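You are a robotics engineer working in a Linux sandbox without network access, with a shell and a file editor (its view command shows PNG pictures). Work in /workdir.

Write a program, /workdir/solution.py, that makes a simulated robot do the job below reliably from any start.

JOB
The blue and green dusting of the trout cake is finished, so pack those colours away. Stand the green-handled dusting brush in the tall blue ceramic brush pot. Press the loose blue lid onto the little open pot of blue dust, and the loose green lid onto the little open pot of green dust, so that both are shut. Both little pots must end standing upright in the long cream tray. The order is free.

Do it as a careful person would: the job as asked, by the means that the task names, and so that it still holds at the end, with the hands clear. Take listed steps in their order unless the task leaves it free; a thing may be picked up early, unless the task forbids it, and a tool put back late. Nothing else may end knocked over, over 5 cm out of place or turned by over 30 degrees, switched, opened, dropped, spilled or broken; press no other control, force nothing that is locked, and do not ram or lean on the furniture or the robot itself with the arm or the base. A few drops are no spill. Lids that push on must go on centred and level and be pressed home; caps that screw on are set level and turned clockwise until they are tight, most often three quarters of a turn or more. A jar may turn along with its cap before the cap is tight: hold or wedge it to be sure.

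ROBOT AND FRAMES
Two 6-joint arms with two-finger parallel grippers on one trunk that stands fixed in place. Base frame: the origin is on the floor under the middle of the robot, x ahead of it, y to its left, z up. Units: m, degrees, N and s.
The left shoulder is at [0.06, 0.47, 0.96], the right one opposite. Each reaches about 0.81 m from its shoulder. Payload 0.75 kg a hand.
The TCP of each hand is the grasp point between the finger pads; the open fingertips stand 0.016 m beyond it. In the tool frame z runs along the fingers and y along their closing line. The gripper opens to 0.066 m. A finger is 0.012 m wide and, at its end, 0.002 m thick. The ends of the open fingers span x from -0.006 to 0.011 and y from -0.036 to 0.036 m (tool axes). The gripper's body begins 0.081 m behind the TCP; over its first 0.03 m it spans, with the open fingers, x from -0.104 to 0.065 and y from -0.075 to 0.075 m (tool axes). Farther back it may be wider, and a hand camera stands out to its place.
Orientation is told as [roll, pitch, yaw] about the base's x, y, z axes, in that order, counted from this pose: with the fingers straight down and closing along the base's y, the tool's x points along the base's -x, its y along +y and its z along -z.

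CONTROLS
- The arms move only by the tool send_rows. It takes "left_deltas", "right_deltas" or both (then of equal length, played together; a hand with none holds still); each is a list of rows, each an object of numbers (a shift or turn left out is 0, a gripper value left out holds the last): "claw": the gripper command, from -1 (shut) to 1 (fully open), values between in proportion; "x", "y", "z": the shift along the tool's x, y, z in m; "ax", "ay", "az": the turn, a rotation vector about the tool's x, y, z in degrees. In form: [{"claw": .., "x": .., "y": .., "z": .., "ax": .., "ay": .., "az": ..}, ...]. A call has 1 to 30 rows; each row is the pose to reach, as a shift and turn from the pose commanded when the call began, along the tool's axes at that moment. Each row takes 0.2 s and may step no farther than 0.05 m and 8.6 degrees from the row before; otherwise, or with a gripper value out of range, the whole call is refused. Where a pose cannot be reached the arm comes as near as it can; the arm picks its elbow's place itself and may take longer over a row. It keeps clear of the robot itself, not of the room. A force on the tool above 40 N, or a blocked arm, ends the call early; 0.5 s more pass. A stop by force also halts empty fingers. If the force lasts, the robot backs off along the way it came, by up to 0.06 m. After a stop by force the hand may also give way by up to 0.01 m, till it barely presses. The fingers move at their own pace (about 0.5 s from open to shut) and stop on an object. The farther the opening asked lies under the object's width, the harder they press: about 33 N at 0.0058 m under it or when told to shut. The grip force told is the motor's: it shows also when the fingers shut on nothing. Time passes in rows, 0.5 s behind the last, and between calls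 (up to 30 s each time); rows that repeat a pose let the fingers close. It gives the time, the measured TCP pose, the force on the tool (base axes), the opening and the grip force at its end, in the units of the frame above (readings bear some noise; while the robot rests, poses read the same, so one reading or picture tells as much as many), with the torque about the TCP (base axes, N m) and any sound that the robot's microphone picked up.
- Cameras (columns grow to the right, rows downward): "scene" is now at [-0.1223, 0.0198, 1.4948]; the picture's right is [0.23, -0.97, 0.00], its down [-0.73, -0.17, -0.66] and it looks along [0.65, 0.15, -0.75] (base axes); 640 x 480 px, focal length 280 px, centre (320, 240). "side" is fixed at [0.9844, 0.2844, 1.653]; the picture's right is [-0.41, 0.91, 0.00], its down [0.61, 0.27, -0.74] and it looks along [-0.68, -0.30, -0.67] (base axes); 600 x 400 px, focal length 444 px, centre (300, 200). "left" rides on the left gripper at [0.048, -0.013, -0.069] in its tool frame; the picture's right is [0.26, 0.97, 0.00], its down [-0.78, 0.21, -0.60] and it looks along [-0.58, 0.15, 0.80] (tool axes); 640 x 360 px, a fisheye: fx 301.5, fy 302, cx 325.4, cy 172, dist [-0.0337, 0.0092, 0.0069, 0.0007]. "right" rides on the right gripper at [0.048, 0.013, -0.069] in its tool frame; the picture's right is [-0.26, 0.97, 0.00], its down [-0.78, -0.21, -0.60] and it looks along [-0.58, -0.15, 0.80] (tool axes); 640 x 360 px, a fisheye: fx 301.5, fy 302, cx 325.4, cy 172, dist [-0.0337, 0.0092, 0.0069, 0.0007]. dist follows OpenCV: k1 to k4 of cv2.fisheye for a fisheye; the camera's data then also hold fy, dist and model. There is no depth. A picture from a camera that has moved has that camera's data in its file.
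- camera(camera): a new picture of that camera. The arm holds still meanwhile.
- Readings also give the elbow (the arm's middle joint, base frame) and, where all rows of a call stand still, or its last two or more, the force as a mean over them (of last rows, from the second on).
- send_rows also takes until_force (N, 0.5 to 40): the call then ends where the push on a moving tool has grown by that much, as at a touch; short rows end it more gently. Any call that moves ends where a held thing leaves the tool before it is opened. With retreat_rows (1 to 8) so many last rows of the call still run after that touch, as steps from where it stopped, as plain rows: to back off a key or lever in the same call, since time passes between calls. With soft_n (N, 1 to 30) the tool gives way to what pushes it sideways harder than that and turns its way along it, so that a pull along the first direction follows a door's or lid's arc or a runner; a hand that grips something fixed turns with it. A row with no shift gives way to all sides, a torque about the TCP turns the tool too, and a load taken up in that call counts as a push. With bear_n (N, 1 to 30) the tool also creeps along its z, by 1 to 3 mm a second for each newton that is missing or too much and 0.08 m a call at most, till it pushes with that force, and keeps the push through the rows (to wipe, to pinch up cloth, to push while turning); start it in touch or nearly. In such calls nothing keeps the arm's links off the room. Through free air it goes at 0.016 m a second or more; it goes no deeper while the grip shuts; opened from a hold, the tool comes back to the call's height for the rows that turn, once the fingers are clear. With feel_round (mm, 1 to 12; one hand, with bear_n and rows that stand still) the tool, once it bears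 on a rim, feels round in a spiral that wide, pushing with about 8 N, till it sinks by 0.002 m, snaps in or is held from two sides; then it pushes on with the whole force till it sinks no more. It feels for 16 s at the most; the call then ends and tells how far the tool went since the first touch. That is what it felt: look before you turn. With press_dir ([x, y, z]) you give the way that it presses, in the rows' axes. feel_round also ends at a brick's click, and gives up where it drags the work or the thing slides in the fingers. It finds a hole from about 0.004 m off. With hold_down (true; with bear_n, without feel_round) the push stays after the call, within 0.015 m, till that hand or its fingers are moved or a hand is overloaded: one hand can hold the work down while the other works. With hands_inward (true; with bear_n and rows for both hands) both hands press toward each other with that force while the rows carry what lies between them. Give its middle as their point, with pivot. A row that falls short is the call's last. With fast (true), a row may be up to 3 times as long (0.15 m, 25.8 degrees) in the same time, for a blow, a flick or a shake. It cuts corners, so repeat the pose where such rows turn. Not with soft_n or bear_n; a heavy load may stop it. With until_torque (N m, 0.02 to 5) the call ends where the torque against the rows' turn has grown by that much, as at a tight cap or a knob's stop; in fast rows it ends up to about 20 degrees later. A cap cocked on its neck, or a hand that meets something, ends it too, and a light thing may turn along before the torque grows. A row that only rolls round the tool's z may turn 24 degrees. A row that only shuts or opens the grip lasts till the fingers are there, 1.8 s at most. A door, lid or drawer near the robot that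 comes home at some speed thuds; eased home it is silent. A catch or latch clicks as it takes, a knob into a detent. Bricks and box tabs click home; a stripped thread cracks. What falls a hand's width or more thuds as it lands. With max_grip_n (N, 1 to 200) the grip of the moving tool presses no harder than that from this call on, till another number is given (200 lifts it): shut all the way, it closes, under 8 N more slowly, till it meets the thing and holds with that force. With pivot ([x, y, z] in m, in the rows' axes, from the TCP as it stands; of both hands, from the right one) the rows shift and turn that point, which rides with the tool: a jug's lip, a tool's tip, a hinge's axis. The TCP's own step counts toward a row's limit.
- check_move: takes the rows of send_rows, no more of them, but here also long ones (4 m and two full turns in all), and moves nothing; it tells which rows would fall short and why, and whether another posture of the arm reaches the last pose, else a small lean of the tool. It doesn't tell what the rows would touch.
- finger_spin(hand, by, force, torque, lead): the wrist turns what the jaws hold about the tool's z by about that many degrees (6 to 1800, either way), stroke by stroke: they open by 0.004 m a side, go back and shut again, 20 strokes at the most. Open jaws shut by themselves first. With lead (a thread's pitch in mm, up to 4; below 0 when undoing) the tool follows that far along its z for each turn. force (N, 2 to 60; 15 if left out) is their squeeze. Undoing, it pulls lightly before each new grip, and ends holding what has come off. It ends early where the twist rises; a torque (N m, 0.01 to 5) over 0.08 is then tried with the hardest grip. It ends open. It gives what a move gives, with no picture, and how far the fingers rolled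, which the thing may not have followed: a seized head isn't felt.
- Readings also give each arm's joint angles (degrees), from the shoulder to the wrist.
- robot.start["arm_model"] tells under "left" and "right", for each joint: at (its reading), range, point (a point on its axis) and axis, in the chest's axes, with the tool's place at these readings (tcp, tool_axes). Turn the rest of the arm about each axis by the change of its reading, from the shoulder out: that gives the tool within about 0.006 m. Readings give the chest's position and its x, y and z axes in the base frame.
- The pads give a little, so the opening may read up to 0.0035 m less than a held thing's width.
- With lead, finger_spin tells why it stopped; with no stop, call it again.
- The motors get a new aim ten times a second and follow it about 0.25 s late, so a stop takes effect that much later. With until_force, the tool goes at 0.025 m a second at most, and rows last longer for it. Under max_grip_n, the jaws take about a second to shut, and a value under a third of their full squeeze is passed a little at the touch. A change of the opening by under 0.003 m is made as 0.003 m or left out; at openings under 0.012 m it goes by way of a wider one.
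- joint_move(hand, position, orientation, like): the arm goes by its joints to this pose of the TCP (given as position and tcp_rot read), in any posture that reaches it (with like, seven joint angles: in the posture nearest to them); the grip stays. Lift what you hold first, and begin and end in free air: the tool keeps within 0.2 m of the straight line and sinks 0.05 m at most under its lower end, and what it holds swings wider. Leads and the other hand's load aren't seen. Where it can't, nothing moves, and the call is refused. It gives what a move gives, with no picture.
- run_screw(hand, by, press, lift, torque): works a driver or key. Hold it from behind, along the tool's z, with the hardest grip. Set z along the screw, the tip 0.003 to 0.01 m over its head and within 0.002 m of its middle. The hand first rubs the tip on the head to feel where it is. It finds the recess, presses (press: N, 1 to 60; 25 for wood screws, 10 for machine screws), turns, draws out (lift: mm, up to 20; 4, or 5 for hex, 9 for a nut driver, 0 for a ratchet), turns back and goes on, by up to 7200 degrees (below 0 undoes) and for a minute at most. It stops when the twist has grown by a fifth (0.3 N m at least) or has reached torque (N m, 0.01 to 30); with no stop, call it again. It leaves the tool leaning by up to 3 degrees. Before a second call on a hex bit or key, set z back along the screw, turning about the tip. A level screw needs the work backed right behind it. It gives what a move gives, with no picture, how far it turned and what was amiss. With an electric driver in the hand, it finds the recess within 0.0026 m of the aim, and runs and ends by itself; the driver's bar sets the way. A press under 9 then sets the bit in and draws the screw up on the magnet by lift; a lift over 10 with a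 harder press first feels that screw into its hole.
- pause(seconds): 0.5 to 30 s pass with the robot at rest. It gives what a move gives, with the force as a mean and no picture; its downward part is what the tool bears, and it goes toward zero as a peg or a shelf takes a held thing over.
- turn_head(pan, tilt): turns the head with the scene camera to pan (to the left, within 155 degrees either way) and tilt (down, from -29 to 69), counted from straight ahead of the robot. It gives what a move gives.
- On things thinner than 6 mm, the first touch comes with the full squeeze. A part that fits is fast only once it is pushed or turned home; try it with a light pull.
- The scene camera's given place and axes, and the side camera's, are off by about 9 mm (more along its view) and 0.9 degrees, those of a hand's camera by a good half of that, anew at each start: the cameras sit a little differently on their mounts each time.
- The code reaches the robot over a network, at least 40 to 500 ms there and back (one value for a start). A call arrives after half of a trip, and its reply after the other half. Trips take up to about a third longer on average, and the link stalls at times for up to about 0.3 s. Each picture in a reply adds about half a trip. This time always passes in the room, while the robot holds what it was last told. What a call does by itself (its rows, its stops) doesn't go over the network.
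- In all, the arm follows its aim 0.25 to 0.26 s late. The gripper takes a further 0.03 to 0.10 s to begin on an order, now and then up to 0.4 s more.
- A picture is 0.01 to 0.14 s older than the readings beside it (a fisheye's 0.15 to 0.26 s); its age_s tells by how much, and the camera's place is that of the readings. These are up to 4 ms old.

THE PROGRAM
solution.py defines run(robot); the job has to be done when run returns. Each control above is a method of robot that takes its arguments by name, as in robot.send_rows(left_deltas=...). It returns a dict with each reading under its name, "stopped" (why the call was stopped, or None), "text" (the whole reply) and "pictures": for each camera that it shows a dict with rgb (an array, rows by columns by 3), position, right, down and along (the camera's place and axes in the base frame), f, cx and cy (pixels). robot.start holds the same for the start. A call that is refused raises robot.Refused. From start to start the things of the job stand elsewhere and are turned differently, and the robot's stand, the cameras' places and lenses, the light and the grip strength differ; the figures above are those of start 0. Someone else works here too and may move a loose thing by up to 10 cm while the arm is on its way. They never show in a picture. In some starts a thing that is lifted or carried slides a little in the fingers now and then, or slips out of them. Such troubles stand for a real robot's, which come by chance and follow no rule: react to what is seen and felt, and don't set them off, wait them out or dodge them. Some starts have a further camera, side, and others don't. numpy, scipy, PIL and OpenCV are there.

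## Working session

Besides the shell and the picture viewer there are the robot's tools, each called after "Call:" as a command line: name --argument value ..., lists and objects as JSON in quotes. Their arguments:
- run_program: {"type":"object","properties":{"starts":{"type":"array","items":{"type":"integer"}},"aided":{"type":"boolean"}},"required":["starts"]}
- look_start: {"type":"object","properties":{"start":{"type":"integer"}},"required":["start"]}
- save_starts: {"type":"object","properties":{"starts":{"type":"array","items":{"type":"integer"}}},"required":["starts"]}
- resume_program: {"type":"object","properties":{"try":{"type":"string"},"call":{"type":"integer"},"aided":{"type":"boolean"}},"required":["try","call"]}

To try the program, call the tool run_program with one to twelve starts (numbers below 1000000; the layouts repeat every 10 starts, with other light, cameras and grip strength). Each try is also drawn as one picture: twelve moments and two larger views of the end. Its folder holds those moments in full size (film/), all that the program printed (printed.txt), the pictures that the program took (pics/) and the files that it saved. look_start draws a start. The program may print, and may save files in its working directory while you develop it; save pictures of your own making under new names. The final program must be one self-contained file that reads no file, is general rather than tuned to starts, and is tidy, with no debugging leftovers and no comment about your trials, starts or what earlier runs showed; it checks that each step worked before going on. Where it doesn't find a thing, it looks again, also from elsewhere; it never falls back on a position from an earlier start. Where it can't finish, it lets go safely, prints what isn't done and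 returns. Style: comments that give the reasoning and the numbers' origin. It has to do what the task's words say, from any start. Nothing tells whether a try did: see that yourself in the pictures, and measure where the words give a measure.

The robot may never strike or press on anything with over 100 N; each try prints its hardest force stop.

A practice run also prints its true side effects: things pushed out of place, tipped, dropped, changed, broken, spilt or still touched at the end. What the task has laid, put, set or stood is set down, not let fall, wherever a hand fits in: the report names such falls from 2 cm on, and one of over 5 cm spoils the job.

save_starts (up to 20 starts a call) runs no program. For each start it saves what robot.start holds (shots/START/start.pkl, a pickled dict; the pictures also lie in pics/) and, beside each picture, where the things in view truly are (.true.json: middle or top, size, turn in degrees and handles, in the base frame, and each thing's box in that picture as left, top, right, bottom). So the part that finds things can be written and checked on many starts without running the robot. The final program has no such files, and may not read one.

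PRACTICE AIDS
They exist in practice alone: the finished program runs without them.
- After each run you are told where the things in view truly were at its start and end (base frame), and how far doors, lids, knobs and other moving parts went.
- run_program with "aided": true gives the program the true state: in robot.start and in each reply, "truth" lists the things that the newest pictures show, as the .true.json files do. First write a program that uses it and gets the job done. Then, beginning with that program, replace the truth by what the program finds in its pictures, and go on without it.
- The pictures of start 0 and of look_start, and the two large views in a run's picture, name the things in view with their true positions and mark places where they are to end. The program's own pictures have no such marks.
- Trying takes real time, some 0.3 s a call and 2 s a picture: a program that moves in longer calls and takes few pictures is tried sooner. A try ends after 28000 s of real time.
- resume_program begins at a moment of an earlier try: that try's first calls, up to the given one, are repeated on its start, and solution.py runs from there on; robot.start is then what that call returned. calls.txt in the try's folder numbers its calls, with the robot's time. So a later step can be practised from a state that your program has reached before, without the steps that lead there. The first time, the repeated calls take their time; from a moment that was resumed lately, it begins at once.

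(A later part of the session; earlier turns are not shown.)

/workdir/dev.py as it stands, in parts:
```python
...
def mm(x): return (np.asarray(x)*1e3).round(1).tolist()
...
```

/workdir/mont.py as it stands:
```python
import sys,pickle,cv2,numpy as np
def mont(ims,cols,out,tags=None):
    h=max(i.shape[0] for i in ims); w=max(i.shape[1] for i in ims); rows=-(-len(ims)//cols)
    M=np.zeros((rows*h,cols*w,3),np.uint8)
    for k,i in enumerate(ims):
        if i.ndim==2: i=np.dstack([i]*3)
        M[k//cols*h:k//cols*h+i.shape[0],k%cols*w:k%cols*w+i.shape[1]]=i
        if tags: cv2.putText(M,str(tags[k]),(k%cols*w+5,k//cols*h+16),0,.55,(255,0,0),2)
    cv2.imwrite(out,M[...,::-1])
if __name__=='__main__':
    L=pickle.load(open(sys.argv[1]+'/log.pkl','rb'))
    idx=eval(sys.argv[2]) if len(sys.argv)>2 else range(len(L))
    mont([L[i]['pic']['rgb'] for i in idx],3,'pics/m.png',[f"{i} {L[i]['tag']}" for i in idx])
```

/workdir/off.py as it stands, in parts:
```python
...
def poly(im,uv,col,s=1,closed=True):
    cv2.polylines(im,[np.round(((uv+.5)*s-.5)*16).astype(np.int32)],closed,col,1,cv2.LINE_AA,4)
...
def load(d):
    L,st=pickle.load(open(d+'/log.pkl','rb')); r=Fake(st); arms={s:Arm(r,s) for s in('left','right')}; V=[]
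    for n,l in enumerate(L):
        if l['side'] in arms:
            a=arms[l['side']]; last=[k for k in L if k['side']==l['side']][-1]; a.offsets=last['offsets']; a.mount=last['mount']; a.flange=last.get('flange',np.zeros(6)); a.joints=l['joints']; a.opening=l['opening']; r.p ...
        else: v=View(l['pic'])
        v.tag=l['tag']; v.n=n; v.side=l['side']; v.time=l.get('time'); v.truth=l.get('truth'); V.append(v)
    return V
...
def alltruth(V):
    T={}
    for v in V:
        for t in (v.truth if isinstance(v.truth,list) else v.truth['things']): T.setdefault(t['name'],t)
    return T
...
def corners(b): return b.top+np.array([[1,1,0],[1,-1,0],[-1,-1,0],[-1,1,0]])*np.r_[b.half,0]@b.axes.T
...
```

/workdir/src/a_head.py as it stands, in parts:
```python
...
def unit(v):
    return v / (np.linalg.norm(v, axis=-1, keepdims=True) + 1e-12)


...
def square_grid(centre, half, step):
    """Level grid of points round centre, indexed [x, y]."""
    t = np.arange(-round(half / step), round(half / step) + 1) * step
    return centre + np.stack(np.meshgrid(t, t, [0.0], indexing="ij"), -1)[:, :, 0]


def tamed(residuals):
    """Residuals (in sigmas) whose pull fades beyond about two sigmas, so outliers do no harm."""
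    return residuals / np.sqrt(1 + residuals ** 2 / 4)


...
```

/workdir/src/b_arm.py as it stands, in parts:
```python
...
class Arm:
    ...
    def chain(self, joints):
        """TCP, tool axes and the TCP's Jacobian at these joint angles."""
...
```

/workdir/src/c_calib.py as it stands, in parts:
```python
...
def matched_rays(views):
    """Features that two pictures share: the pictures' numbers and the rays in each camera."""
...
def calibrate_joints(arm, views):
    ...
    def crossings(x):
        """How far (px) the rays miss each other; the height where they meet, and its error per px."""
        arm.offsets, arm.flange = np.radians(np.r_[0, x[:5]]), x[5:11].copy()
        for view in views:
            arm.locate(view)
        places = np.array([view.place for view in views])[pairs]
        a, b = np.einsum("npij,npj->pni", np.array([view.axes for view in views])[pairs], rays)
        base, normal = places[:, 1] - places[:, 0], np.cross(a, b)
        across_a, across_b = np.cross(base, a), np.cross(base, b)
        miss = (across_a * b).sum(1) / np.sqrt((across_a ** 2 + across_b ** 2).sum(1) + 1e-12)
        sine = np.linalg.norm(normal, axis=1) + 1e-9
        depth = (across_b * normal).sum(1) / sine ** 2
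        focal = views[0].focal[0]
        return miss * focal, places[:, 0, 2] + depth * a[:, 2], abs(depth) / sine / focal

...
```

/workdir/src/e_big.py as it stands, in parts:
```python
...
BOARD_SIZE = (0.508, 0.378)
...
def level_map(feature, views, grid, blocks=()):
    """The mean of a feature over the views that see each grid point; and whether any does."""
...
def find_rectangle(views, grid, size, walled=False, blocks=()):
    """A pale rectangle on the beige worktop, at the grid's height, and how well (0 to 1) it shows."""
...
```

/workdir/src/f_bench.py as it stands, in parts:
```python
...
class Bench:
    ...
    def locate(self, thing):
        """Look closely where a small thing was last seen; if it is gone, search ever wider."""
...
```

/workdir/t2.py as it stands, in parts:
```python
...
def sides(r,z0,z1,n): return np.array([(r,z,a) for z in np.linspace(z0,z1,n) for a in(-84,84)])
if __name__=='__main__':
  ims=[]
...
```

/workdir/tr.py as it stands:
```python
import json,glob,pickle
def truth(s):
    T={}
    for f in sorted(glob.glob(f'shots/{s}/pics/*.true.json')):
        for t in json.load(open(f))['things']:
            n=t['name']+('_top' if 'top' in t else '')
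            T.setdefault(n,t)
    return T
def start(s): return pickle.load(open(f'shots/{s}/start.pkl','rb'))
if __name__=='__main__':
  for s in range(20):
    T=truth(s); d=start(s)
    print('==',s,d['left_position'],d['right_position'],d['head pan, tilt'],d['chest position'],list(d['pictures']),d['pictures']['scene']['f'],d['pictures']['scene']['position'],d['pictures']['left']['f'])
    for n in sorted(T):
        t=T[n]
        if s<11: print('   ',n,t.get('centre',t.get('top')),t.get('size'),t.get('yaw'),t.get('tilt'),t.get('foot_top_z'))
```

Call:
run_program --starts '[0]' --aided true

```text
start 0: the program ran to its end; ended at 415 s after 245 calls; force stops 0; side effects: none; picture: runs/017_start0/film.png
truly, at the start (base frame, m): dusting brush middle [0.377, 0.164, 0.906], turned 2.0 degrees; brush pot middle [0.38, 0.027, 0.952], turned 89.0 degrees; blue dust pot middle [0.619, 0.192, 0.962], turned 56.0 degrees; pot tray top [0.512, 0.162, 0.902], turned -84.0 degrees; green dust pot middle [0.582, 0.278, 0.962], turned 30.0 degrees; pink dust pot middle [0.401, -0.248, 0.914], turned 109.0 degrees; green pot lid middle [0.531, 0.311, 0.95], turned 89.0 degrees; pot tray middle [0.512, 0.162, 0.906], turned -84.0 degrees; work sheet middle [0.481, -0.224, 0.9], its own corners [[0.638, -0.415, 0.9], [0.614, -0.015, 0.9], [0.324, -0.033, 0.899], [0.348, -0.432, 0.9]], 100% lying open; trout cake middle [0.618, 0.427, 0.987], turned 114.0 degrees; wooden turntable middle [0.583, 0.45, 0.926], turned to -0.0 degrees (shut 0.0, open 360.0); mixing dish middle [0.536, -0.209, 0.907], turned 89.0 degrees; blue pot lid middle [0.641, 0.24, 0.95], turned 89.0 degrees; cake board middle [0.63, 0.429, 0.941], turned 114.0 degrees
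truly, at the end (base frame, m): dusting brush middle [0.397, 0.015, 0.997], turned -138.0 degrees; brush pot middle [0.38, 0.027, 0.952], turned 89.0 degrees; blue dust pot middle [0.694, 0.211, 0.962], turned 63.0 degrees; pot tray top [0.512, 0.162, 0.902], turned -84.0 degrees; green dust pot middle [0.618, 0.282, 0.962], turned 41.0 degrees; trout cake middle [0.622, 0.434, 0.987], turned 126.0 degrees; pink dust pot middle [0.401, -0.248, 0.914], turned 109.0 degrees; wooden turntable middle [0.583, 0.45, 0.926], turned to 11.2 degrees (shut 0.0, open 360.0); green pot lid middle [0.559, 0.303, 0.95], turned 101.0 degrees; cake board middle [0.633, 0.438, 0.941], turned 126.0 degrees; work sheet middle [0.481, -0.224, 0.9], its own corners [[0.638, -0.415, 0.9], [0.614, -0.015, 0.9], [0.324, -0.033, 0.899], [0.348, -0.432, 0.9]], 100% lying open; mixing dish middle [0.536, -0.209, 0.907], turned 89.0 degrees
truly, parts that move: wooden turntable turns from 0 (shut) to 360 (open) degrees: -0 at the start, -0 to 13.3 on the way, 11.2 at the end

  fit the blue open pot [755.5, 176.6, 896.2] 0.39 view 63
TROUBLE the blue open pot was not found
== shut blue 245.4
  spot the blue open pot 0.03 [667.0, 124.0, 895.6] 0.01
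  fit the blue open pot [667.0, 124.0, 895.6] 0.0 view 66
  spot the blue open pot 0.15 [729.0, 144.0, 895.6] 0.45
  spot the blue open pot 0.03 [747.0, 138.0, 895.6] 0.44
  fit the blue open pot [752.8, 134.3, 895.6] 0.44 view 72
  spot the blue open pot 0.3 [731.0, 132.0, 895.6] 0.41
  spot the blue open pot 0.03 [747.0, 154.0, 895.6] 0.46
  fit the blue open pot [753.0, 148.2, 895.3] 0.39 view 78
TROUBLE the blue open pot was not found
== stow blue 296.7
tray [432.0, -60.0, 909.6] 144.0 0.04 view 6
tray [354.0, -45.0, 909.6] 117.5 0.04 view 6
tray [549.0, -198.0, 909.6] 91.5 0.04 view 6
tray [549.0, -198.0, 909.6] 91.5 0.04 view 6
tray [549.0, -261.0, 909.6] 90.5 0.1 view 6
tray [549.0, -261.0, 909.6] 90.5 0.1 view 6
TROUBLE the tray was not found
== stow blue 322.5
tray [432.0, -60.0, 909.6] 144.0 0.04 view 6
tray [354.0, -45.0, 909.6] 117.5 0.04 view 6
tray [552.0, -195.0, 909.6] 91.0 0.08 view 6
tray [552.0, -195.0, 909.6] 91.0 0.08 view 6
tray [552.0, -261.0, 909.6] 90.5 0.14 view 6
tray [552.0, -261.0, 909.6] 90.5 0.14 view 6
TROUBLE the tray was not found
== stand_brush 348.3
jar [374.0, 3.0, 895.6] 0.56 view 87
in jar [np.int64(0), np.int64(0), np.int64(0)] view 87
brush [375.8, 48.5, 900.6] 91.0 0.85
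brush [373.8, 48.5, 900.6] 91.0 0.85 view 90
down t 379.3 [0.7, -0.5, 4.3] D [0.1, 0.4, 0.4, 0.7, -0.6, -0.9] F [3.0, 3.0, 16.0] w 0.0331 0.1
grip t 380.7 [0.0, 0.0, 0.0] D [0.2, 0.4, 0.4, 0.6, -0.5, -0.5] F [1.0, 2.0, 13.0] w 0.0095 32.8
     q [ 33.   9. 109.  27.  51. -77.]
     TRUE {'name': 'dusting brush', 'centre': [0.382, 0.165, 0.922], 'size': [0.021, 0.02, 0.205], 'yaw': 3.0, 'tilt': 92, 'foot_top_z': [0.907, 0.936]} [0.38, 0.027, 0.952]
     q [  64.   18.   63.  -35.   60. -142.]
     TRUE {'name': 'dusting brush', 'centre': [0.401, 0.007, 1.117], 'size': [0.021, 0.02, 0.205], 'yaw': -117.0, 'tilt': 170, 'foot_top_z': [1.015, 1.22]} [0.38, 0.027, 0.952]
in t 394.9 [-0.2, -0.1, -0.3] D [0.0, -0.4, 0.2, -0.0, -0.5, -0.0] F [0.0, -2.0, 6.0] w 0.0095 32.3
     q [  65.   17.   86.  -46.   43. -124.]
     TRUE {'name': 'dusting brush', 'centre': [0.393, 0.013, 1.008], 'size': [0.021, 0.02, 0.205], 'yaw': -116.0, 'tilt': 170, 'foot_top_z': [0.905, 1.111]} [0.38, 0.027, 0.952]
jar [374.0, 6.0, 895.6] 0.36 view 97
in jar [np.int64(0), np.int64(665), np.int64(563)] view 97
```

```bash
cd /workdir && head -70 runs/017_start0/printed.txt; sed -n 40,60p runs/017_start0/calls.txt | cut -c1-200
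```

```text
head jar [408.0, 24.0, 900.0] 0.39
head blue [636.0, 192.0, 948.0] 0.71
head green [594.0, 276.0, 948.0] 0.79
top 0.8956079656338382 left [ 0.  -0.7  1.   5.2 -1.6  2. ] [-1.8  0.7 -8.9 -0.2  0.1 -0.6] [ 0.7 -1.7 -1.2  0.3 -0.7  0. ]
board [315.0, -166.0, 943.6] 178.0 0.12
  spot the blue open pot 0.2 [675.0, 132.0, 895.6] 0.79
  spot the green open pot 0.2 [625.0, 240.0, 895.6] 0.7
  spot the blue lid 0.2 [671.0, 166.0, 895.6] 0.44
  spot the green lid 0.2 [559.0, 286.0, 895.6] 0.51
jar [371.0, -0.0, 895.6] 0.63 view 6
== shut green 36.2
  spot the green open pot 0.03 [655.0, 266.0, 895.6] 0.45
  fit the green open pot [660.3, 264.3, 895.7] 0.21 view 15
  spot the green open pot 0.15 [487.0, 260.0, 895.6] 0.46
  spot the green open pot 0.03 [475.0, 258.0, 895.6] 0.59
  fit the green open pot [466.8, 261.2, 895.7] 0.22 view 21
  spot the green open pot 0.3 [375.0, 140.0, 895.6] 0.53
  spot the green open pot 0.03 [369.0, 128.0, 895.6] 0.68
  fit the green open pot [371.9, 124.0, 895.9] 0.41 view 27
TROUBLE the green open pot was not found
== shut green 92.8
  spot the green open pot 0.03 [653.0, 254.0, 895.6] 0.55
  fit the green open pot [659.6, 257.5, 895.7] 0.23 view 30
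  spot the green open pot 0.15 [489.0, 256.0, 895.6] 0.45
  spot the green open pot 0.03 [475.0, 258.0, 895.6] 0.59
  fit the green open pot [469.3, 262.3, 895.5] 0.26 view 36
  spot the green open pot 0.3 [373.0, 150.0, 895.6] 0.5
  spot the green open pot 0.03 [369.0, 130.0, 895.6] 0.68
  fit the green open pot [369.7, 129.0, 896.0] 0.38 view 42
TROUBLE the green open pot was not found
== stow green 142.0
tray [432.0, -60.0, 909.6] 144.0 0.04 view 6
tray [375.0, -75.0, 909.6] 64.0 0.04 view 6
tray [375.0, -75.0, 909.6] 68.0 0.04 view 6
tray [375.0, -75.0, 909.6] 68.0 0.04 view 6
tray [549.0, -261.0, 909.6] 91.5 0.09 view 6
tray [549.0, -261.0, 909.6] 91.5 0.09 view 6
TROUBLE the tray was not found
== stow green 167.6
tray [432.0, -60.0, 909.6] 144.0 0.04 view 6
tray [501.0, -129.0, 909.6] 0.5 0.04 view 6
tray [552.0, -192.0, 909.6] 91.0 0.09 view 6
tray [552.0, -192.0, 909.6] 91.0 0.09 view 6
tray [552.0, -261.0, 909.6] 90.5 0.15 view 6
tray [552.0, -261.0, 909.6] 90.5 0.15 view 6
TROUBLE the tray was not found
== shut blue 193.3
  spot the blue open pot 0.03 [673.0, 122.0, 895.6] 0.01
  fit the blue open pot [673.0, 122.0, 895.6] 0.0 view 51
  spot the blue open pot 0.15 [753.0, 184.0, 895.6] 0.43
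  spot the blue open pot 0.03 [731.0, 154.0, 895.6] 0.4
  fit the blue open pot [735.7, 145.5, 895.8] 0.37 view 57
  spot the blue open pot 0.3 [721.0, 142.0, 895.6] 0.41
  spot the blue open pot 0.03 [751.0, 172.0, 895.6] 0.47
  fit the blue open pot [755.5, 176.6, 896.2] 0.39 view 63
TROUBLE the blue open pot was not found
== shut blue 245.4
  spot the blue open pot 0.03 [667.0, 124.0, 895.6] 0.01
  fit the blue open pot [667.0, 124.0, 895.6] 0.0 view 66
  spot the blue open pot 0.15 [729.0, 144.0, 895.6] 0.45
  spot the blue open pot 0.03 [747.0, 138.0, 895.6] 0.44
  fit the blue open pot [752.8, 134.3, 895.6] 0.44 view 72
  spot the blue open pot 0.3 [731.0, 132.0, 895.6] 0.41
  spot the blue open pot 0.03 [747.0, 154.0, 895.6] 0.46
  fit the blue open pot [753.0, 148.2, 895.3] 0.39 view 78
TROUBLE the blue open pot was not found
== stow blue 296.7
tray [432.0, -60.0, 909.6] 144.0 0.04 view 6
tray [354.0, -45.0, 909.6] 117.5 0.04 view 6
tray [549.0, -198.0, 909.6] 91.5 0.04 view 6
40 52.3 s send_rows
41 52.4 s camera
42 56.2 s send_rows
43 56.2 s camera
44 58.5 s send_rows
45 58.5 s camera
46 60.9 s send_rows
47 61.0 s camera
48 64.5 s send_rows
49 64.6 s camera
50 66.8 s send_rows
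51 66.9 s camera
52 69.1 s send_rows
53 69.2 s camera
54 73.6 s send_rows
55 73.6 s camera
56 76.4 s send_rows
57 76.5 s camera
58 79.1 s send_rows
59 79.2 s camera
60 83.7 s send_rows
```

View /workdir/runs/017_start0/film.png

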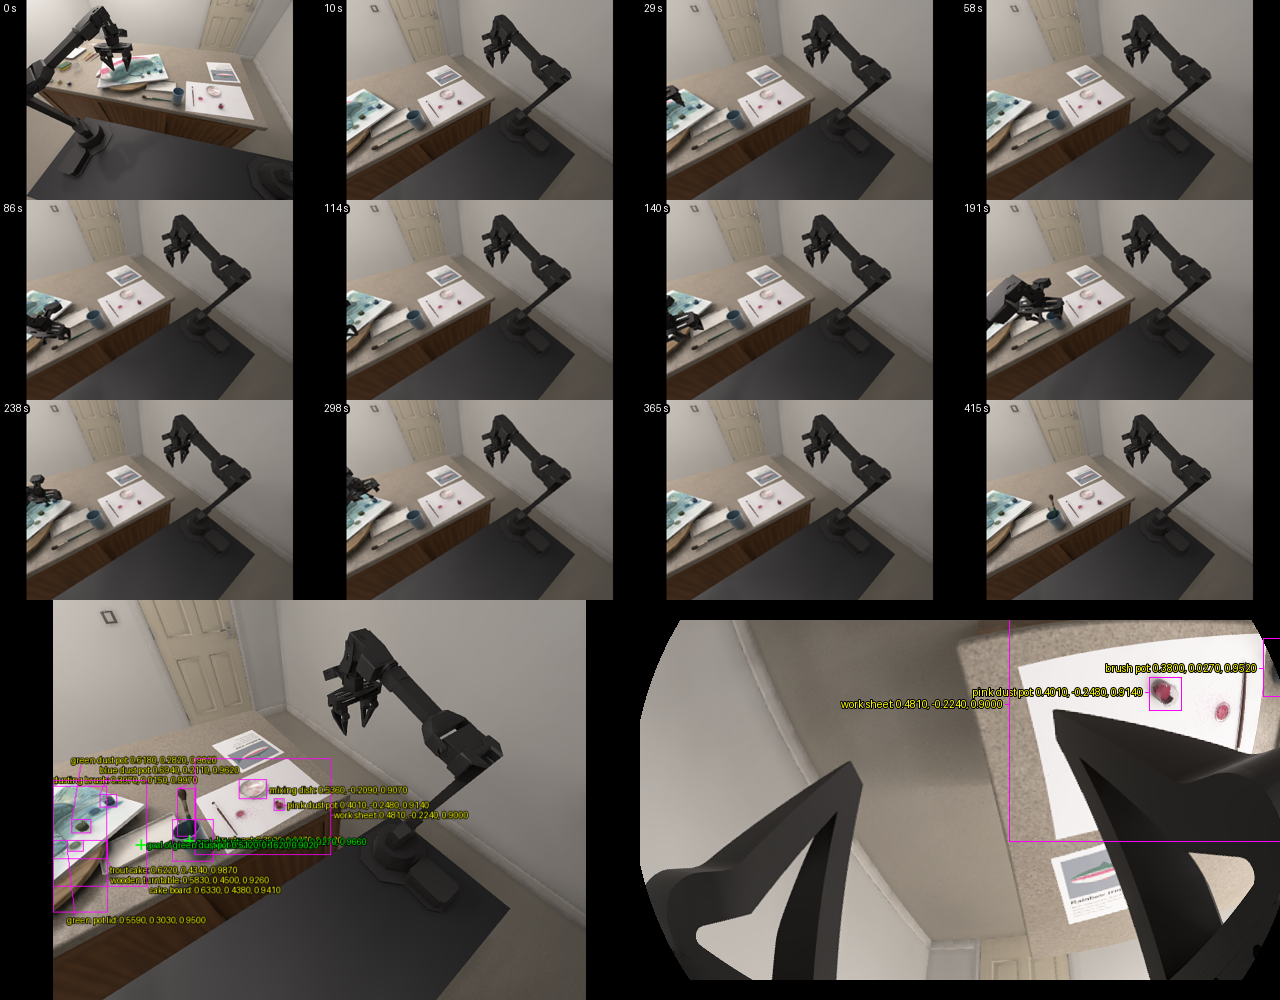

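```bash
cd /workdir && head -1 runs/00[7-9]_start0/printed.txt runs/01[0-3]_start0/printed.txt | grep top; cat > t7.py <<'E'
from off import *
V=load('runs/017_start0'); S=V[6:15]; top=.8956
def feat(log,seen):
        blue = cv2.GaussianBlur(log[..., 2], (0, 0), 0.6)
        slope = np.dstack(np.gradient(blue))
        slope /= np.maximum(np.linalg.norm(slope, axis=2, keepdims=True), 0.06)
        pale = (blue - np.percentile(blue[seen], 40)) / 0.25 - 0.4
        return np.dstack([slope,pale.clip(0,1)])
G=square_grid(np.array([.615,.234,top+.048]),.5,.004); F=level_map(feat,S,G)
B,q=find_rectangle(S,square_grid(np.array([.63,.43,top+.048]),.4,.004),BOARD_SIZE); print(B.top,B.yaw,q)
im=cv2.resize((F[...,:3]*[127,127,200]+[127,127,0]).astype(np.uint8),None,fx=4,fy=4); poly(im,((corners(B)-G[0,0])/.004)[:,1::-1],(0,0,0),4)
mont([im[::-1,::-1]],1,'pics/m.png')
for v in S: print(v.tip,np.degrees(v.joints).round())
E
python3 t7.py
```

```text
top 0.8987703724810836 off [ 0.   -0.31  0.26  5.65 -0.69  2.06] mount [-1.18  0.12 -9.42 -0.12  0.   -0.6 ]
top 0.8980463912114486 off [ 0.    0.16  0.1   5.69 -0.73  2.2 ] mount [-1.14  0.13 -9.72 -0.07 -0.16 -0.59]
top 0.8983753240619468 off [ 0.   -0.26  0.34  5.64 -0.91  2.11] mount [-1.82  0.76 -8.92 -0.21  0.08 -0.62]
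[0.246  0.198  0.9436] 123.0 0.13613579
[0.4261 0.2932 1.1613] [ 23.  18.  42.   0. 120.  -0.]
[0.3048 0.3874 1.1804] [ 17.  -7.  72.  -2. 123. -17.]
[0.5027 0.3705 1.1248] [  7.  19.  50.   7. 104. -43.]
[0.5138 0.3221 1.0967] [ 11.  11.  69.  11.  81. -32.]
[0.4599 0.2783 1.0938] [23. -3. 90.  0. 63. -0.]
[0.4567 0.2021 1.0893] [ 37.  12.  68. -14.  83.  39.]
[0.3913 0.1755 1.1219] [ 40.  19.  50.  -4. 108.  51.]
[0.3401 0.2633 1.0895] [ 38. -14.  98.  -9.  78.  25.]
[0.451  0.2818 1.0933] [ 23.  18.  57.  -0. 105.   0.]
```

View /workdir/pics/m.png

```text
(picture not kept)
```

```bash
cd /workdir && python3 - <<'E'
import cv2,numpy as np
r=np.random.default_rng(0)
for n in (4,5):
    f=r.random((60,60,n)).astype(np.float32); k=r.random((21,21,n)).astype(np.float32)
    a=cv2.matchTemplate(f,k,cv2.TM_CCORR); b=sum(cv2.matchTemplate(f[...,i].copy(),k[...,i].copy(),cv2.TM_CCORR) for i in range(n)); print(n,abs(a-b).max())
E
sed -n 25,90p src/e_big.py
```

```text
4 9.1552734e-05
5 0.00012207031
        return np.hypot(beside.clip(0), above.clip(0)) + np.maximum(beside, above).clip(None, 0)

    def hides(self, view, points):
        rays = view.place - points
        rays = rays * (self.top[2] - points[..., 2:]) / rays[..., 2:]
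        return np.any([self.beside(points + rays * share) < 0.006 for share in np.linspace(0, 1, 5)], axis=0)


def level_map(feature, views, grid, blocks=()):
    """The mean of a feature over the views that see each grid point; and whether any does."""
    total, count = 0, 0
    for view in views:
        seen = view.sees(grid)
        for block in blocks:
            seen &= ~block.hides(view, grid)
        seen = ndimage.binary_erosion(seen, iterations=2)
        if seen.any():
            total = total + feature(sample(view.log, view.project(grid)), seen) * seen[..., None]
            count = count + seen[..., None]
    if not np.any(count):
        raise Trouble("no picture shows the place")
    return np.dstack([total / np.maximum(count, 1), count > 0]).astype(np.float32)


def best_match(field, grid, stamp, reach, yaws):
    """Slide and turn a stamp (a function of its own x and y) over a map: best middle, yaw and score."""
    offsets = square_grid(np.zeros(3), reach, grid[1, 0, 0] - grid[0, 0, 0])
    field = np.pad(field, [(len(offsets) // 2,) * 2] * 2 + [(0, 0)])

    def match(yaw):
        scores = cv2.matchTemplate(field, stamp(offsets @ turn(UP, yaw)).astype(np.float32), cv2.TM_CCORR)
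        return scores.max(), yaw, scores.argmax()

    _, rough, _ = max(map(match, yaws))
    score, yaw, cell = max(map(match, rough + np.linspace(-0.75, 0.75, 7) * (yaws[1] - yaws[0])))
    return grid.reshape(-1, 3)[cell], yaw, score


def find_rectangle(views, grid, size, walled=False, blocks=()):
    """A pale rectangle on the beige worktop, at the grid's height, and how well (0 to 1) it shows."""
    shape, step = Block(np.zeros(3), size=size), grid[1, 0, 0] - grid[0, 0, 0]

    def edges_paleness_grooves(log, seen):
        blue = cv2.GaussianBlur(log[..., 2], (0, 0), 0.6)
        slope = np.dstack(np.gradient(blue))
        slope /= np.maximum(np.linalg.norm(slope, axis=2, keepdims=True), 0.06)
        pale = (blue - np.percentile(blue[seen], 40)) / 0.25 - 0.4  # most of what is seen is worktop
        groove = ndimage.black_tophat(log.mean(2), 5) / 0.08 - 0.3
        return np.dstack([slope, pale.clip(0, 1), groove.clip(0, 1)])

    def stamp(points):
        # Hidden parts don't count. Parts in sight count against where they lack their edge, are
        # dull inside or pale outside. The shade on its walls tells the tray from a paper's corner.
        beside = shape.beside(points)
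        bands = np.clip(1 - abs(beside) / step, 0, 1), beside < -0.02, abs(beside - 0.015) < 0.007, abs(beside) < 0.014
        line, inside, outside, wall = (band / band.sum() for band in bands)
        return np.dstack([unit(-np.dstack(np.gradient(beside))) * line[..., None], 0.6 * walled * inside - outside,
                          2 * walled * wall, -0.1 * line - walled * (0.6 * inside + 0.5 * line)])

    field = level_map(edges_paleness_grooves, views, grid, blocks)
    middle, yaw, score = best_match(field, grid, stamp, np.hypot(*size) / 2 + 0.022, np.arange(0, 180, 2))
    return Block(middle, yaw, size), score


def jar_scores(view, _, feet):
    """How much (0 to 1) the upper half of a blue cylinder stands out over each foot point."""
```

```bash
cd /workdir && cat > ba2.py <<'E'
from off import *
NAMES=['o1','o2','o3','o4','o5','fx','fy','fz','frx','fry','frz','top','cs','ce','cp','cr','l1','l2','foc','cx','cy','k1','tx','ty','ey','wy']
SIG=np.r_[.7,.7,3,3,3,.6,.6,.6,.2,.2,.2,1, 3,3,3,3, 2,2, 1,3,3,1, .5,.5,2,2]
def prep(V):
    pairs,rays=matched_rays(V); return pairs,rays
def poses(a,V,x,P0):
    a.flange=x[5:11].copy(); out=[]
    T=Rot.from_rotvec([x[22],x[23],0],degrees=True).as_matrix()
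    for v in V:
        tcp,ax,J=a.chain(v.joints); J=J.copy(); J[:3]+=np.cross(J[3:].T,-.13*ax[:,2]).T; g=-J[2]
        a.offsets=np.radians(np.r_[0,x[:5]]+np.r_[0,x[12]*(g[1]-.4),x[13]*(g[2]-.3),x[15]*g[3]*3,x[14]*g[4]*3,0]); a.locate(v)
        u=unit(np.cross(J[3:,1],J[:3,1]-J[:3,2])); w=unit(J[3:,3])
        p=v.place+(-u*x[16]+w*x[17]+J[3:,1]*x[24]+J[3:,4]*x[25])/1e3
        out.append((T@(p-a.shoulder)+a.shoulder,T@v.axes))
    return np.array([o[0] for o in out]),np.array([o[1] for o in out])
def cross(a,V,pairs,rays,x):
    P,A=poses(a,V,x,None); th=np.arccos(rays[...,2:]); d=unit(rays[...,:2]); u=d*th*(1+x[18]/100+x[21]/100*th**2)+x[19:21]/300; th=np.linalg.norm(u,axis=-1,keepdims=True); r=np.concatenate([unit(u)*np.sin(th),np.cos(th)],-1)
    places=P[pairs]; p,q=np.einsum("npij,npj->pni",A[pairs],r); base,normal=places[:,1]-places[:,0],np.cross(p,q)
    aa,ab=np.cross(base,p),np.cross(base,q); miss=(aa*q).sum(1)/np.sqrt((aa**2+ab**2).sum(1)+1e-12); sine=np.linalg.norm(normal,axis=1)+1e-9; depth=(ab*normal).sum(1)/sine**2
    return miss*300,places[:,0,2]+depth*p[:,2],abs(depth)/sine/300
def fit(a,V,pairs,rays,x0,free,sig=SIG):
    idx=list(range(12))+[NAMES.index(n) for n in free]; x=x0.copy()
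    for band in(.006,.003):
        m,h,e=cross(a,V,pairs,rays,x); on=(abs(m)<2)&(e<.01)&(abs(h-x[11])<band+e); sp=.5*e[on]
        def f(y):
            z=x.copy(); z[idx]=y; m,h,_=cross(a,V,pairs,rays,z); pr=z/sig; pr[11]=0
            return np.r_[.4*tamed(m/.5),.4*tamed((h-z[11])[on]/sp),pr[idx]]
        r=least_squares(f,x[idx],x_scale='jac',max_nfev=12); x[idx]=r.x
    m,h,e=cross(a,V,pairs,rays,x)
    return x,np.median(abs(m)),np.median(abs(h-x[11])[on]/e[on]),on.sum()
if __name__=='__main__':
    V=[v for v in load('runs/017_start0') if v.side=='left']; V=[v for v in V if 6<=v.n<15 or v.n in(18,19,20,24,25,26,27,28,29,87,88,89,90,91,92)]; a=V[0].arm
    x0=np.zeros(len(NAMES)); x0[:5]=np.degrees(a.offsets[1:]); x0[5:11]=a.flange; x0[11]=.8965
    pairs,rays=prep(V); print(len(pairs))
    for free in([],['cs','ce'],['cs','ce','cp','cr'],['l1','l2'],['foc','cx','cy','k1'],['tx','ty'],['ey','wy'],NAMES[12:]):
        x,*r=fit(a,V,pairs,rays,x0,free); print(np.round(r,3),x[:11].round(1),x[11].round(4),{n:float(x[NAMES.index(n)].round(2)) for n in free})
E
python3 ba2.py
```

```text
13342
[   1.658    0.823 3443.   ] [-0.7  0.1  5.7 -0.   2.2  1.9  0.2 -2.3 -0.2 -0.7 -0. ] 0.9039 {}
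[   1.653    0.742 3551.   ] [-1.4  0.7  5.7 -0.   2.1  0.9  0.5 -3.4 -0.2 -0.5 -0. ] 0.9084 {'cs': 3.28, 'ce': -1.3}
[   1.523    0.788 3429.   ] [-1.4  1.5  5.4 -0.6  2.2 -0.1  0.3 -0.4 -0.1 -0.5 -0. ] 0.9015 {'cs': 2.63, 'ce': -5.41, 'cp': 4.99, 'cr': 10.49}
[   1.631    0.816 3434.   ] [-0.8  0.2  5.7 -0.1  2.2  1.8  0.2 -2.2 -0.2 -0.7 -0. ] 0.9038 {'l1': 0.39, 'l2': -1.3}
[   1.534    0.84  3349.   ] [-1.   0.2  5.6 -0.2  2.2  1.3 -0.1 -1.2  0.  -0.3 -0. ] 0.9076 {'foc': 0.47, 'cx': 0.66, 'cy': 2.79, 'k1': 0.62}
[   1.653    0.771 3451.   ] [-1.3  0.1  5.7  0.   2.2  2.1  0.2 -2.2 -0.2 -0.8 -0. ] 0.9034 {'tx': 0.81, 'ty': 0.11}
[   1.62     0.775 3434.   ] [-0.6  0.3  5.8 -0.2  2.3  1.8  0.5 -2.3 -0.2 -0.7 -0. ] 0.9032 {'ey': -1.53, 'wy': 3.59}
[   1.512    0.748 3392.   ] [-1.9  1.7  5.5 -0.5  2.5  0.5  0.5 -0.3 -0.1 -0.3 -0. ] 0.9009 {'cs': 3.33, 'ce': -5.38, 'cp': 5.95, 'cr': 11.93, 'l1': -2.09, 'l2': 1.66, 'foc': -0.65, 'cx': -0.41, 'cy': 0.82, 'k1': 0.75, 'tx': 0.24, 'ty': 0.26, 'ey': -0.4, 'wy': 3.03}
```

```bash
cd /workdir && cat > t8.py <<'E'
from ba2 import *
for s in (10,3,14,6,9):
    h,V,top=sv(s); a=V[0].arm; T=alltruth(V); tt=T['pot tray']['top'][2]-.003
    x0=np.zeros(len(NAMES)); x0[:5]=np.degrees(a.offsets[1:]); x0[5:11]=a.flange; x0[11]=top
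    pairs,rays=prep(V); print(s,len(V),len(pairs),'top err',mm(top-tt))
    for free in([],['cs','ce'],['cs','ce','cp','cr'],['foc','cx','cy','k1'],NAMES[12:]):
        x,*r=fit(a,V,pairs,rays,x0,free); print(np.round(r[:2],3),r[2],x[:11].round(1).tolist(),mm(x[11]-tt),*[f'{n}={x[NAMES.index(n)]:.1f}' for n in free])
E
python3 t8.py
```

```text
10 15 8111 top err -4.0
[0.407 0.328] 3659 [-0.1, 0.1, 5.5, -0.4, 2.0, 1.6, 0.7, -0.7, 0.2, -0.2, -0.0] 0.0
[0.402 0.323] 3665 [-0.3, 0.3, 5.5, -0.5, 2.0, 1.8, 0.7, -1.2, 0.2, -0.3, -0.0] 0.6 cs=0.3 ce=-1.3
[0.404 0.312] 3664 [-0.2, 0.2, 5.5, -0.4, 2.0, 1.7, 0.8, -1.2, 0.2, -0.3, -0.0] 0.4 cs=0.3 ce=-0.7 cp=-0.4 cr=0.7
[0.402 0.319] 3663 [-0.1, 0.1, 5.5, -0.4, 2.1, 1.7, 1.2, -0.6, 0.0, -0.3, -0.0] 0.1 foc=-0.1 cx=-1.1 cy=-0.4 k1=0.2
[0.377 0.269] 3672 [0.4, -0.2, 5.7, -0.4, 2.2, 1.0, 0.6, -0.2, -0.0, -0.4, -0.0] -1.7 cs=-0.8 ce=1.0 cp=-0.7 cr=2.4 l1=-0.1 l2=3.0 foc=0.3 cx=-0.3 cy=-0.7 k1=0.1 tx=-0.1 ty=-0.1 ey=0.6 wy=2.2
3 15 6459 top err 0.4
[0.385 0.288] 2733 [0.6, -0.3, -2.7, -0.9, -0.3, 1.4, 0.1, -1.6, 0.2, -0.2, 0.0] -1.9
[0.382 0.294] 2732 [0.5, -0.2, -2.7, -0.8, -0.3, 1.1, 0.1, -1.4, 0.2, -0.1, 0.0] -1.5 cs=0.3 ce=0.5
[0.381 0.272] 2730 [0.5, -0.2, -2.7, -0.8, -0.3, 0.9, 0.1, 0.4, 0.2, -0.1, -0.0] -3.6 cs=0.1 ce=0.5 cp=1.1 cr=2.4
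[0.384 0.294] 2730 [0.5, -0.2, -2.7, -0.9, -0.3, 1.0, 0.3, -1.1, 0.1, -0.2, -0.0] -1.7 foc=0.2 cx=-0.6 cy=-0.2 k1=0.1
[0.365 0.265] 2742 [0.4, -0.3, -2.6, -0.8, -0.2, 0.9, 0.3, 0.3, 0.1, -0.2, -0.0] -5.9 cs=-0.1 ce=0.7 cp=1.8 cr=3.5 l1=-1.9 l2=3.2 foc=-0.2 cx=-0.6 cy=-0.5 k1=0.2 tx=0.2 ty=0.2 ey=0.3 wy=0.4
14 15 9920 top err 0.2
[0.214 0.175] 5601 [0.4, -0.0, -1.8, 0.4, -2.9, 0.1, 0.0, -0.2, 0.1, 0.0, 0.0] -2.9
[0.21  0.175] 5605 [0.4, -0.1, -1.7, 0.4, -2.9, -0.1, 0.0, -0.0, 0.1, 0.1, 0.0] -2.9 cs=0.1 ce=0.6
[0.206 0.173] 5604 [0.4, -0.1, -1.8, 0.5, -2.9, -0.2, 0.1, -0.0, 0.1, 0.1, 0.0] -2.5 cs=0.1 ce=1.6 cp=-0.5 cr=0.1
[0.213 0.173] 5602 [0.4, -0.0, -1.7, 0.4, -3.0, 0.0, -0.1, -0.0, 0.1, 0.0, 0.0] -2.8 foc=0.0 cx=0.4 cy=0.1 k1=0.1
[0.205 0.162] 5607 [0.5, 0.0, -1.8, 0.5, -2.9, -0.1, 0.4, -0.1, 0.1, 0.1, 0.0] -2.6 cs=0.5 ce=0.7 cp=0.5 cr=0.5 l1=-1.0 l2=0.4 foc=-0.2 cx=-0.5 cy=-0.3 k1=0.1 tx=-0.1 ty=-0.2 ey=-1.1 wy=-0.1
6 15 10235 top err -2.0
[0.37  0.348] 5709 [0.8, -0.1, -6.0, -1.6, -1.6, 1.0, -0.3, -0.6, 0.1, -0.2, 0.0] -6.2
[0.369 0.337] 5715 [0.5, 0.1, -6.0, -1.7, -1.6, 0.5, -0.3, -0.8, 0.1, -0.1, 0.0] -5.1 cs=0.9 ce=0.2
[0.359 0.325] 5718 [0.5, 0.2, -6.0, -1.7, -1.5, 0.3, -0.3, 1.6, 0.1, -0.1, 0.0] -7.6 cs=0.9 ce=-0.5 cp=1.8 cr=2.1
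[0.361 0.354] 5717 [0.7, -0.1, -6.0, -1.6, -1.7, 0.7, -0.8, 0.1, 0.4, -0.2, 0.0] -5.7 foc=0.2 cx=1.4 cy=0.6 k1=0.0
[0.342 0.313] 5731 [-0.2, 0.7, -5.9, -1.8, -1.5, 0.6, -0.5, 0.3, 0.2, -0.2, 0.0] -7.7 cs=1.8 ce=-2.5 cp=3.8 cr=3.6 l1=-5.2 l2=2.0 foc=-0.6 cx=0.7 cy=-0.5 k1=0.3 tx=0.2 ty=-0.0 ey=-0.2 wy=0.9
9 15 8186 top err 1.5
[0.208 0.161] 4641 [-0.1, -0.2, -2.2, -0.3, 1.5, 0.9, 0.4, -0.6, 0.2, 0.0, -0.0] 2.1
[0.206 0.162] 4641 [-0.1, -0.2, -2.2, -0.3, 1.5, 0.9, 0.4, -0.8, 0.2, -0.0, -0.0] 2.1 cs=-0.0 ce=-0.3
[0.205 0.161] 4642 [-0.1, -0.1, -2.2, -0.4, 1.5, 0.9, 0.4, -0.1, 0.2, -0.0, -0.0] 1.2 cs=-0.0 ce=-0.8 cp=0.7 cr=0.6
[0.202 0.159] 4639 [-0.0, -0.2, -2.2, -0.3, 1.6, 0.7, 0.7, -1.1, 0.0, -0.2, -0.0] 1.7 foc=-0.1 cx=-0.5 cy=-1.2 k1=0.1
[0.193 0.145] 4643 [0.1, -0.4, -2.2, -0.3, 1.6, 0.5, 0.5, -0.2, 0.1, -0.2, -0.0] -0.4 cs=-0.2 ce=0.5 cp=0.6 cr=1.1 l1=-0.0 l2=1.6 foc=-0.1 cx=-0.2 cy=-1.3 k1=0.0 tx=-0.1 ty=0.2 ey=0.6 wy=-0.9
```

```bash
cd /workdir && cat > t9.py <<'E'
from ba2 import *
def fit2(a,V,pairs,rays,x0,sg):
    n=len(V); q0=[v.joints.copy() for v in V]; x=x0.copy(); y=np.r_[x[:12],np.zeros(6*n)]
    def c(y):
        z=x.copy(); z[:12]=y[:12]
        for v,q,d in zip(V,q0,y[12:].reshape(-1,6)): v.joints=q+np.radians(d*sg)
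        return cross(a,V,pairs,rays,z)
    for band in(.005,.002):
        m,h,e=c(y); on=(abs(m)<1.5)&(e<.01)&(abs(h-y[11])<band+e); sp=.3*e[on]
        def f(y):
            m,h,_=c(y); return np.r_[.7*tamed(m/.3),.7*tamed((h-y[11])[on]/sp),y[:11]/SIG[:11],y[12:]]
        y=least_squares(f,y,x_scale='jac',max_nfev=6).x
    m,h,e=c(y)
    for v,q in zip(V,q0): v.joints=q
    return y,np.median(abs(m))
for s in (10,6,14):
    h,V,top=sv(s); a=V[0].arm; T=alltruth(V); tt=T['pot tray']['top'][2]-.003
    x0=np.zeros(len(NAMES)); x0[:5]=np.degrees(a.offsets[1:]); x0[5:11]=a.flange; x0[11]=top
    for W in (V[:9],V):
        pairs,rays=prep(W); k=np.random.default_rng(0).permutation(len(pairs))[:3500]
        sg=np.array([.06,.1,.1,.15,.15,.1]); y,m=fit2(a,W,pairs[k],rays[k],x0,sg); print(s,len(W),round(m,3),y[:11].round(1).tolist(),mm(y[11]-tt),(y[12:].reshape(-1,6)*sg).std(0).round(2))
    if s==10: print(np.c_[(y[12:].reshape(-1,6)*sg).round(2),np.degrees([v.joints for v in V]).round()])
E
time python3 t9.py
```

```text
10 9 0.24 [0.1, 0.1, 5.6, -0.8, 1.9, -0.1, -0.1, 0.3, 0.2, -0.2, -0.0] -2.1 [0.02 0.05 0.03 0.04 0.06 0.08]
10 15 0.189 [-0.0, 0.3, 5.6, -0.8, 2.0, -0.1, 0.1, -0.1, 0.2, -0.1, -0.0] -2.2 [0.02 0.03 0.03 0.08 0.06 0.09]
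[[ -0.02  -0.01   0.     0.01   0.08  -0.01  24.    14.    48.     0.   118.    -0.  ]
 [ -0.03   0.04  -0.     0.09  -0.05   0.01  15.    -6.    71.    -3.   123.   -20.  ]
 [ -0.03  -0.04   0.06   0.02   0.06   0.01   7.    15.    55.     7.   102.   -44.  ]
 [ -0.01   0.03  -0.     0.    -0.    -0.01  11.     8.    78.    12.    76.   -34.  ]
 [  0.03   0.05  -0.02   0.13  -0.03   0.03  24.    -6.    97.    -0.    59.     0.  ]
 [  0.02  -0.03   0.01   0.03   0.01  -0.18  38.     9.    76.   -14.    78.    41.  ]
 [  0.02   0.01   0.02   0.07  -0.1   -0.1   41.    15.    55.    -4.   107.    51.  ]
 [  0.02   0.04   0.03   0.04  -0.04   0.11  39.   -16.   102.    -9.    76.    26.  ]
 [  0.    -0.02   0.04   0.05   0.02   0.07  23.    14.    64.     0.   102.     0.  ]
 [ -0.    -0.04  -0.05   0.     0.03   0.07  30.    24.    43.    -4.   109.   -26.  ]
 [  0.04  -0.01  -0.04   0.03   0.07   0.02  39.    26.    41.    -8.   110.    27.  ]
 [ -0.01   0.    -0.    -0.17  -0.01   0.04  50.    24.    43.    -4.   109.   -26.  ]
 [ -0.02  -0.03   0.04  -0.08  -0.03  -0.03  59.    25.    42.    -8.   110.    27.  ]
 [ -0.03   0.01  -0.04  -0.07  -0.11   0.15  42.    11.    62.    -7.   111.   -24.  ]
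 [  0.03  -0.01  -0.03  -0.14   0.1   -0.16  46.    11.    61.    -4.   111.    25.  ]]
6 9 0.174 [0.3, 0.0, -6.2, -1.5, -1.5, 0.1, 0.3, 0.2, 0.2, -0.2, 0.0] -3.7 [0.02 0.08 0.07 0.08 0.08 0.09]
6 15 0.146 [0.3, -0.1, -6.1, -1.4, -1.6, 0.0, 0.2, -0.3, 0.1, -0.1, 0.0] -2.7 [0.02 0.06 0.06 0.08 0.08 0.09]
14 9 0.16 [0.4, -0.3, -1.9, 0.7, -2.8, 0.0, 0.2, -0.0, 0.1, -0.1, 0.0] -0.1 [0.02 0.05 0.06 0.03 0.05 0.03]
14 15 0.134 [0.3, -0.2, -1.8, 0.7, -2.9, 0.3, 0.3, -0.1, 0.1, -0.1, 0.0] -0.8 [0.02 0.03 0.03 0.03 0.02 0.02]
real	0m49.176s
user	1m3.985s
sys	0m0.546s
```

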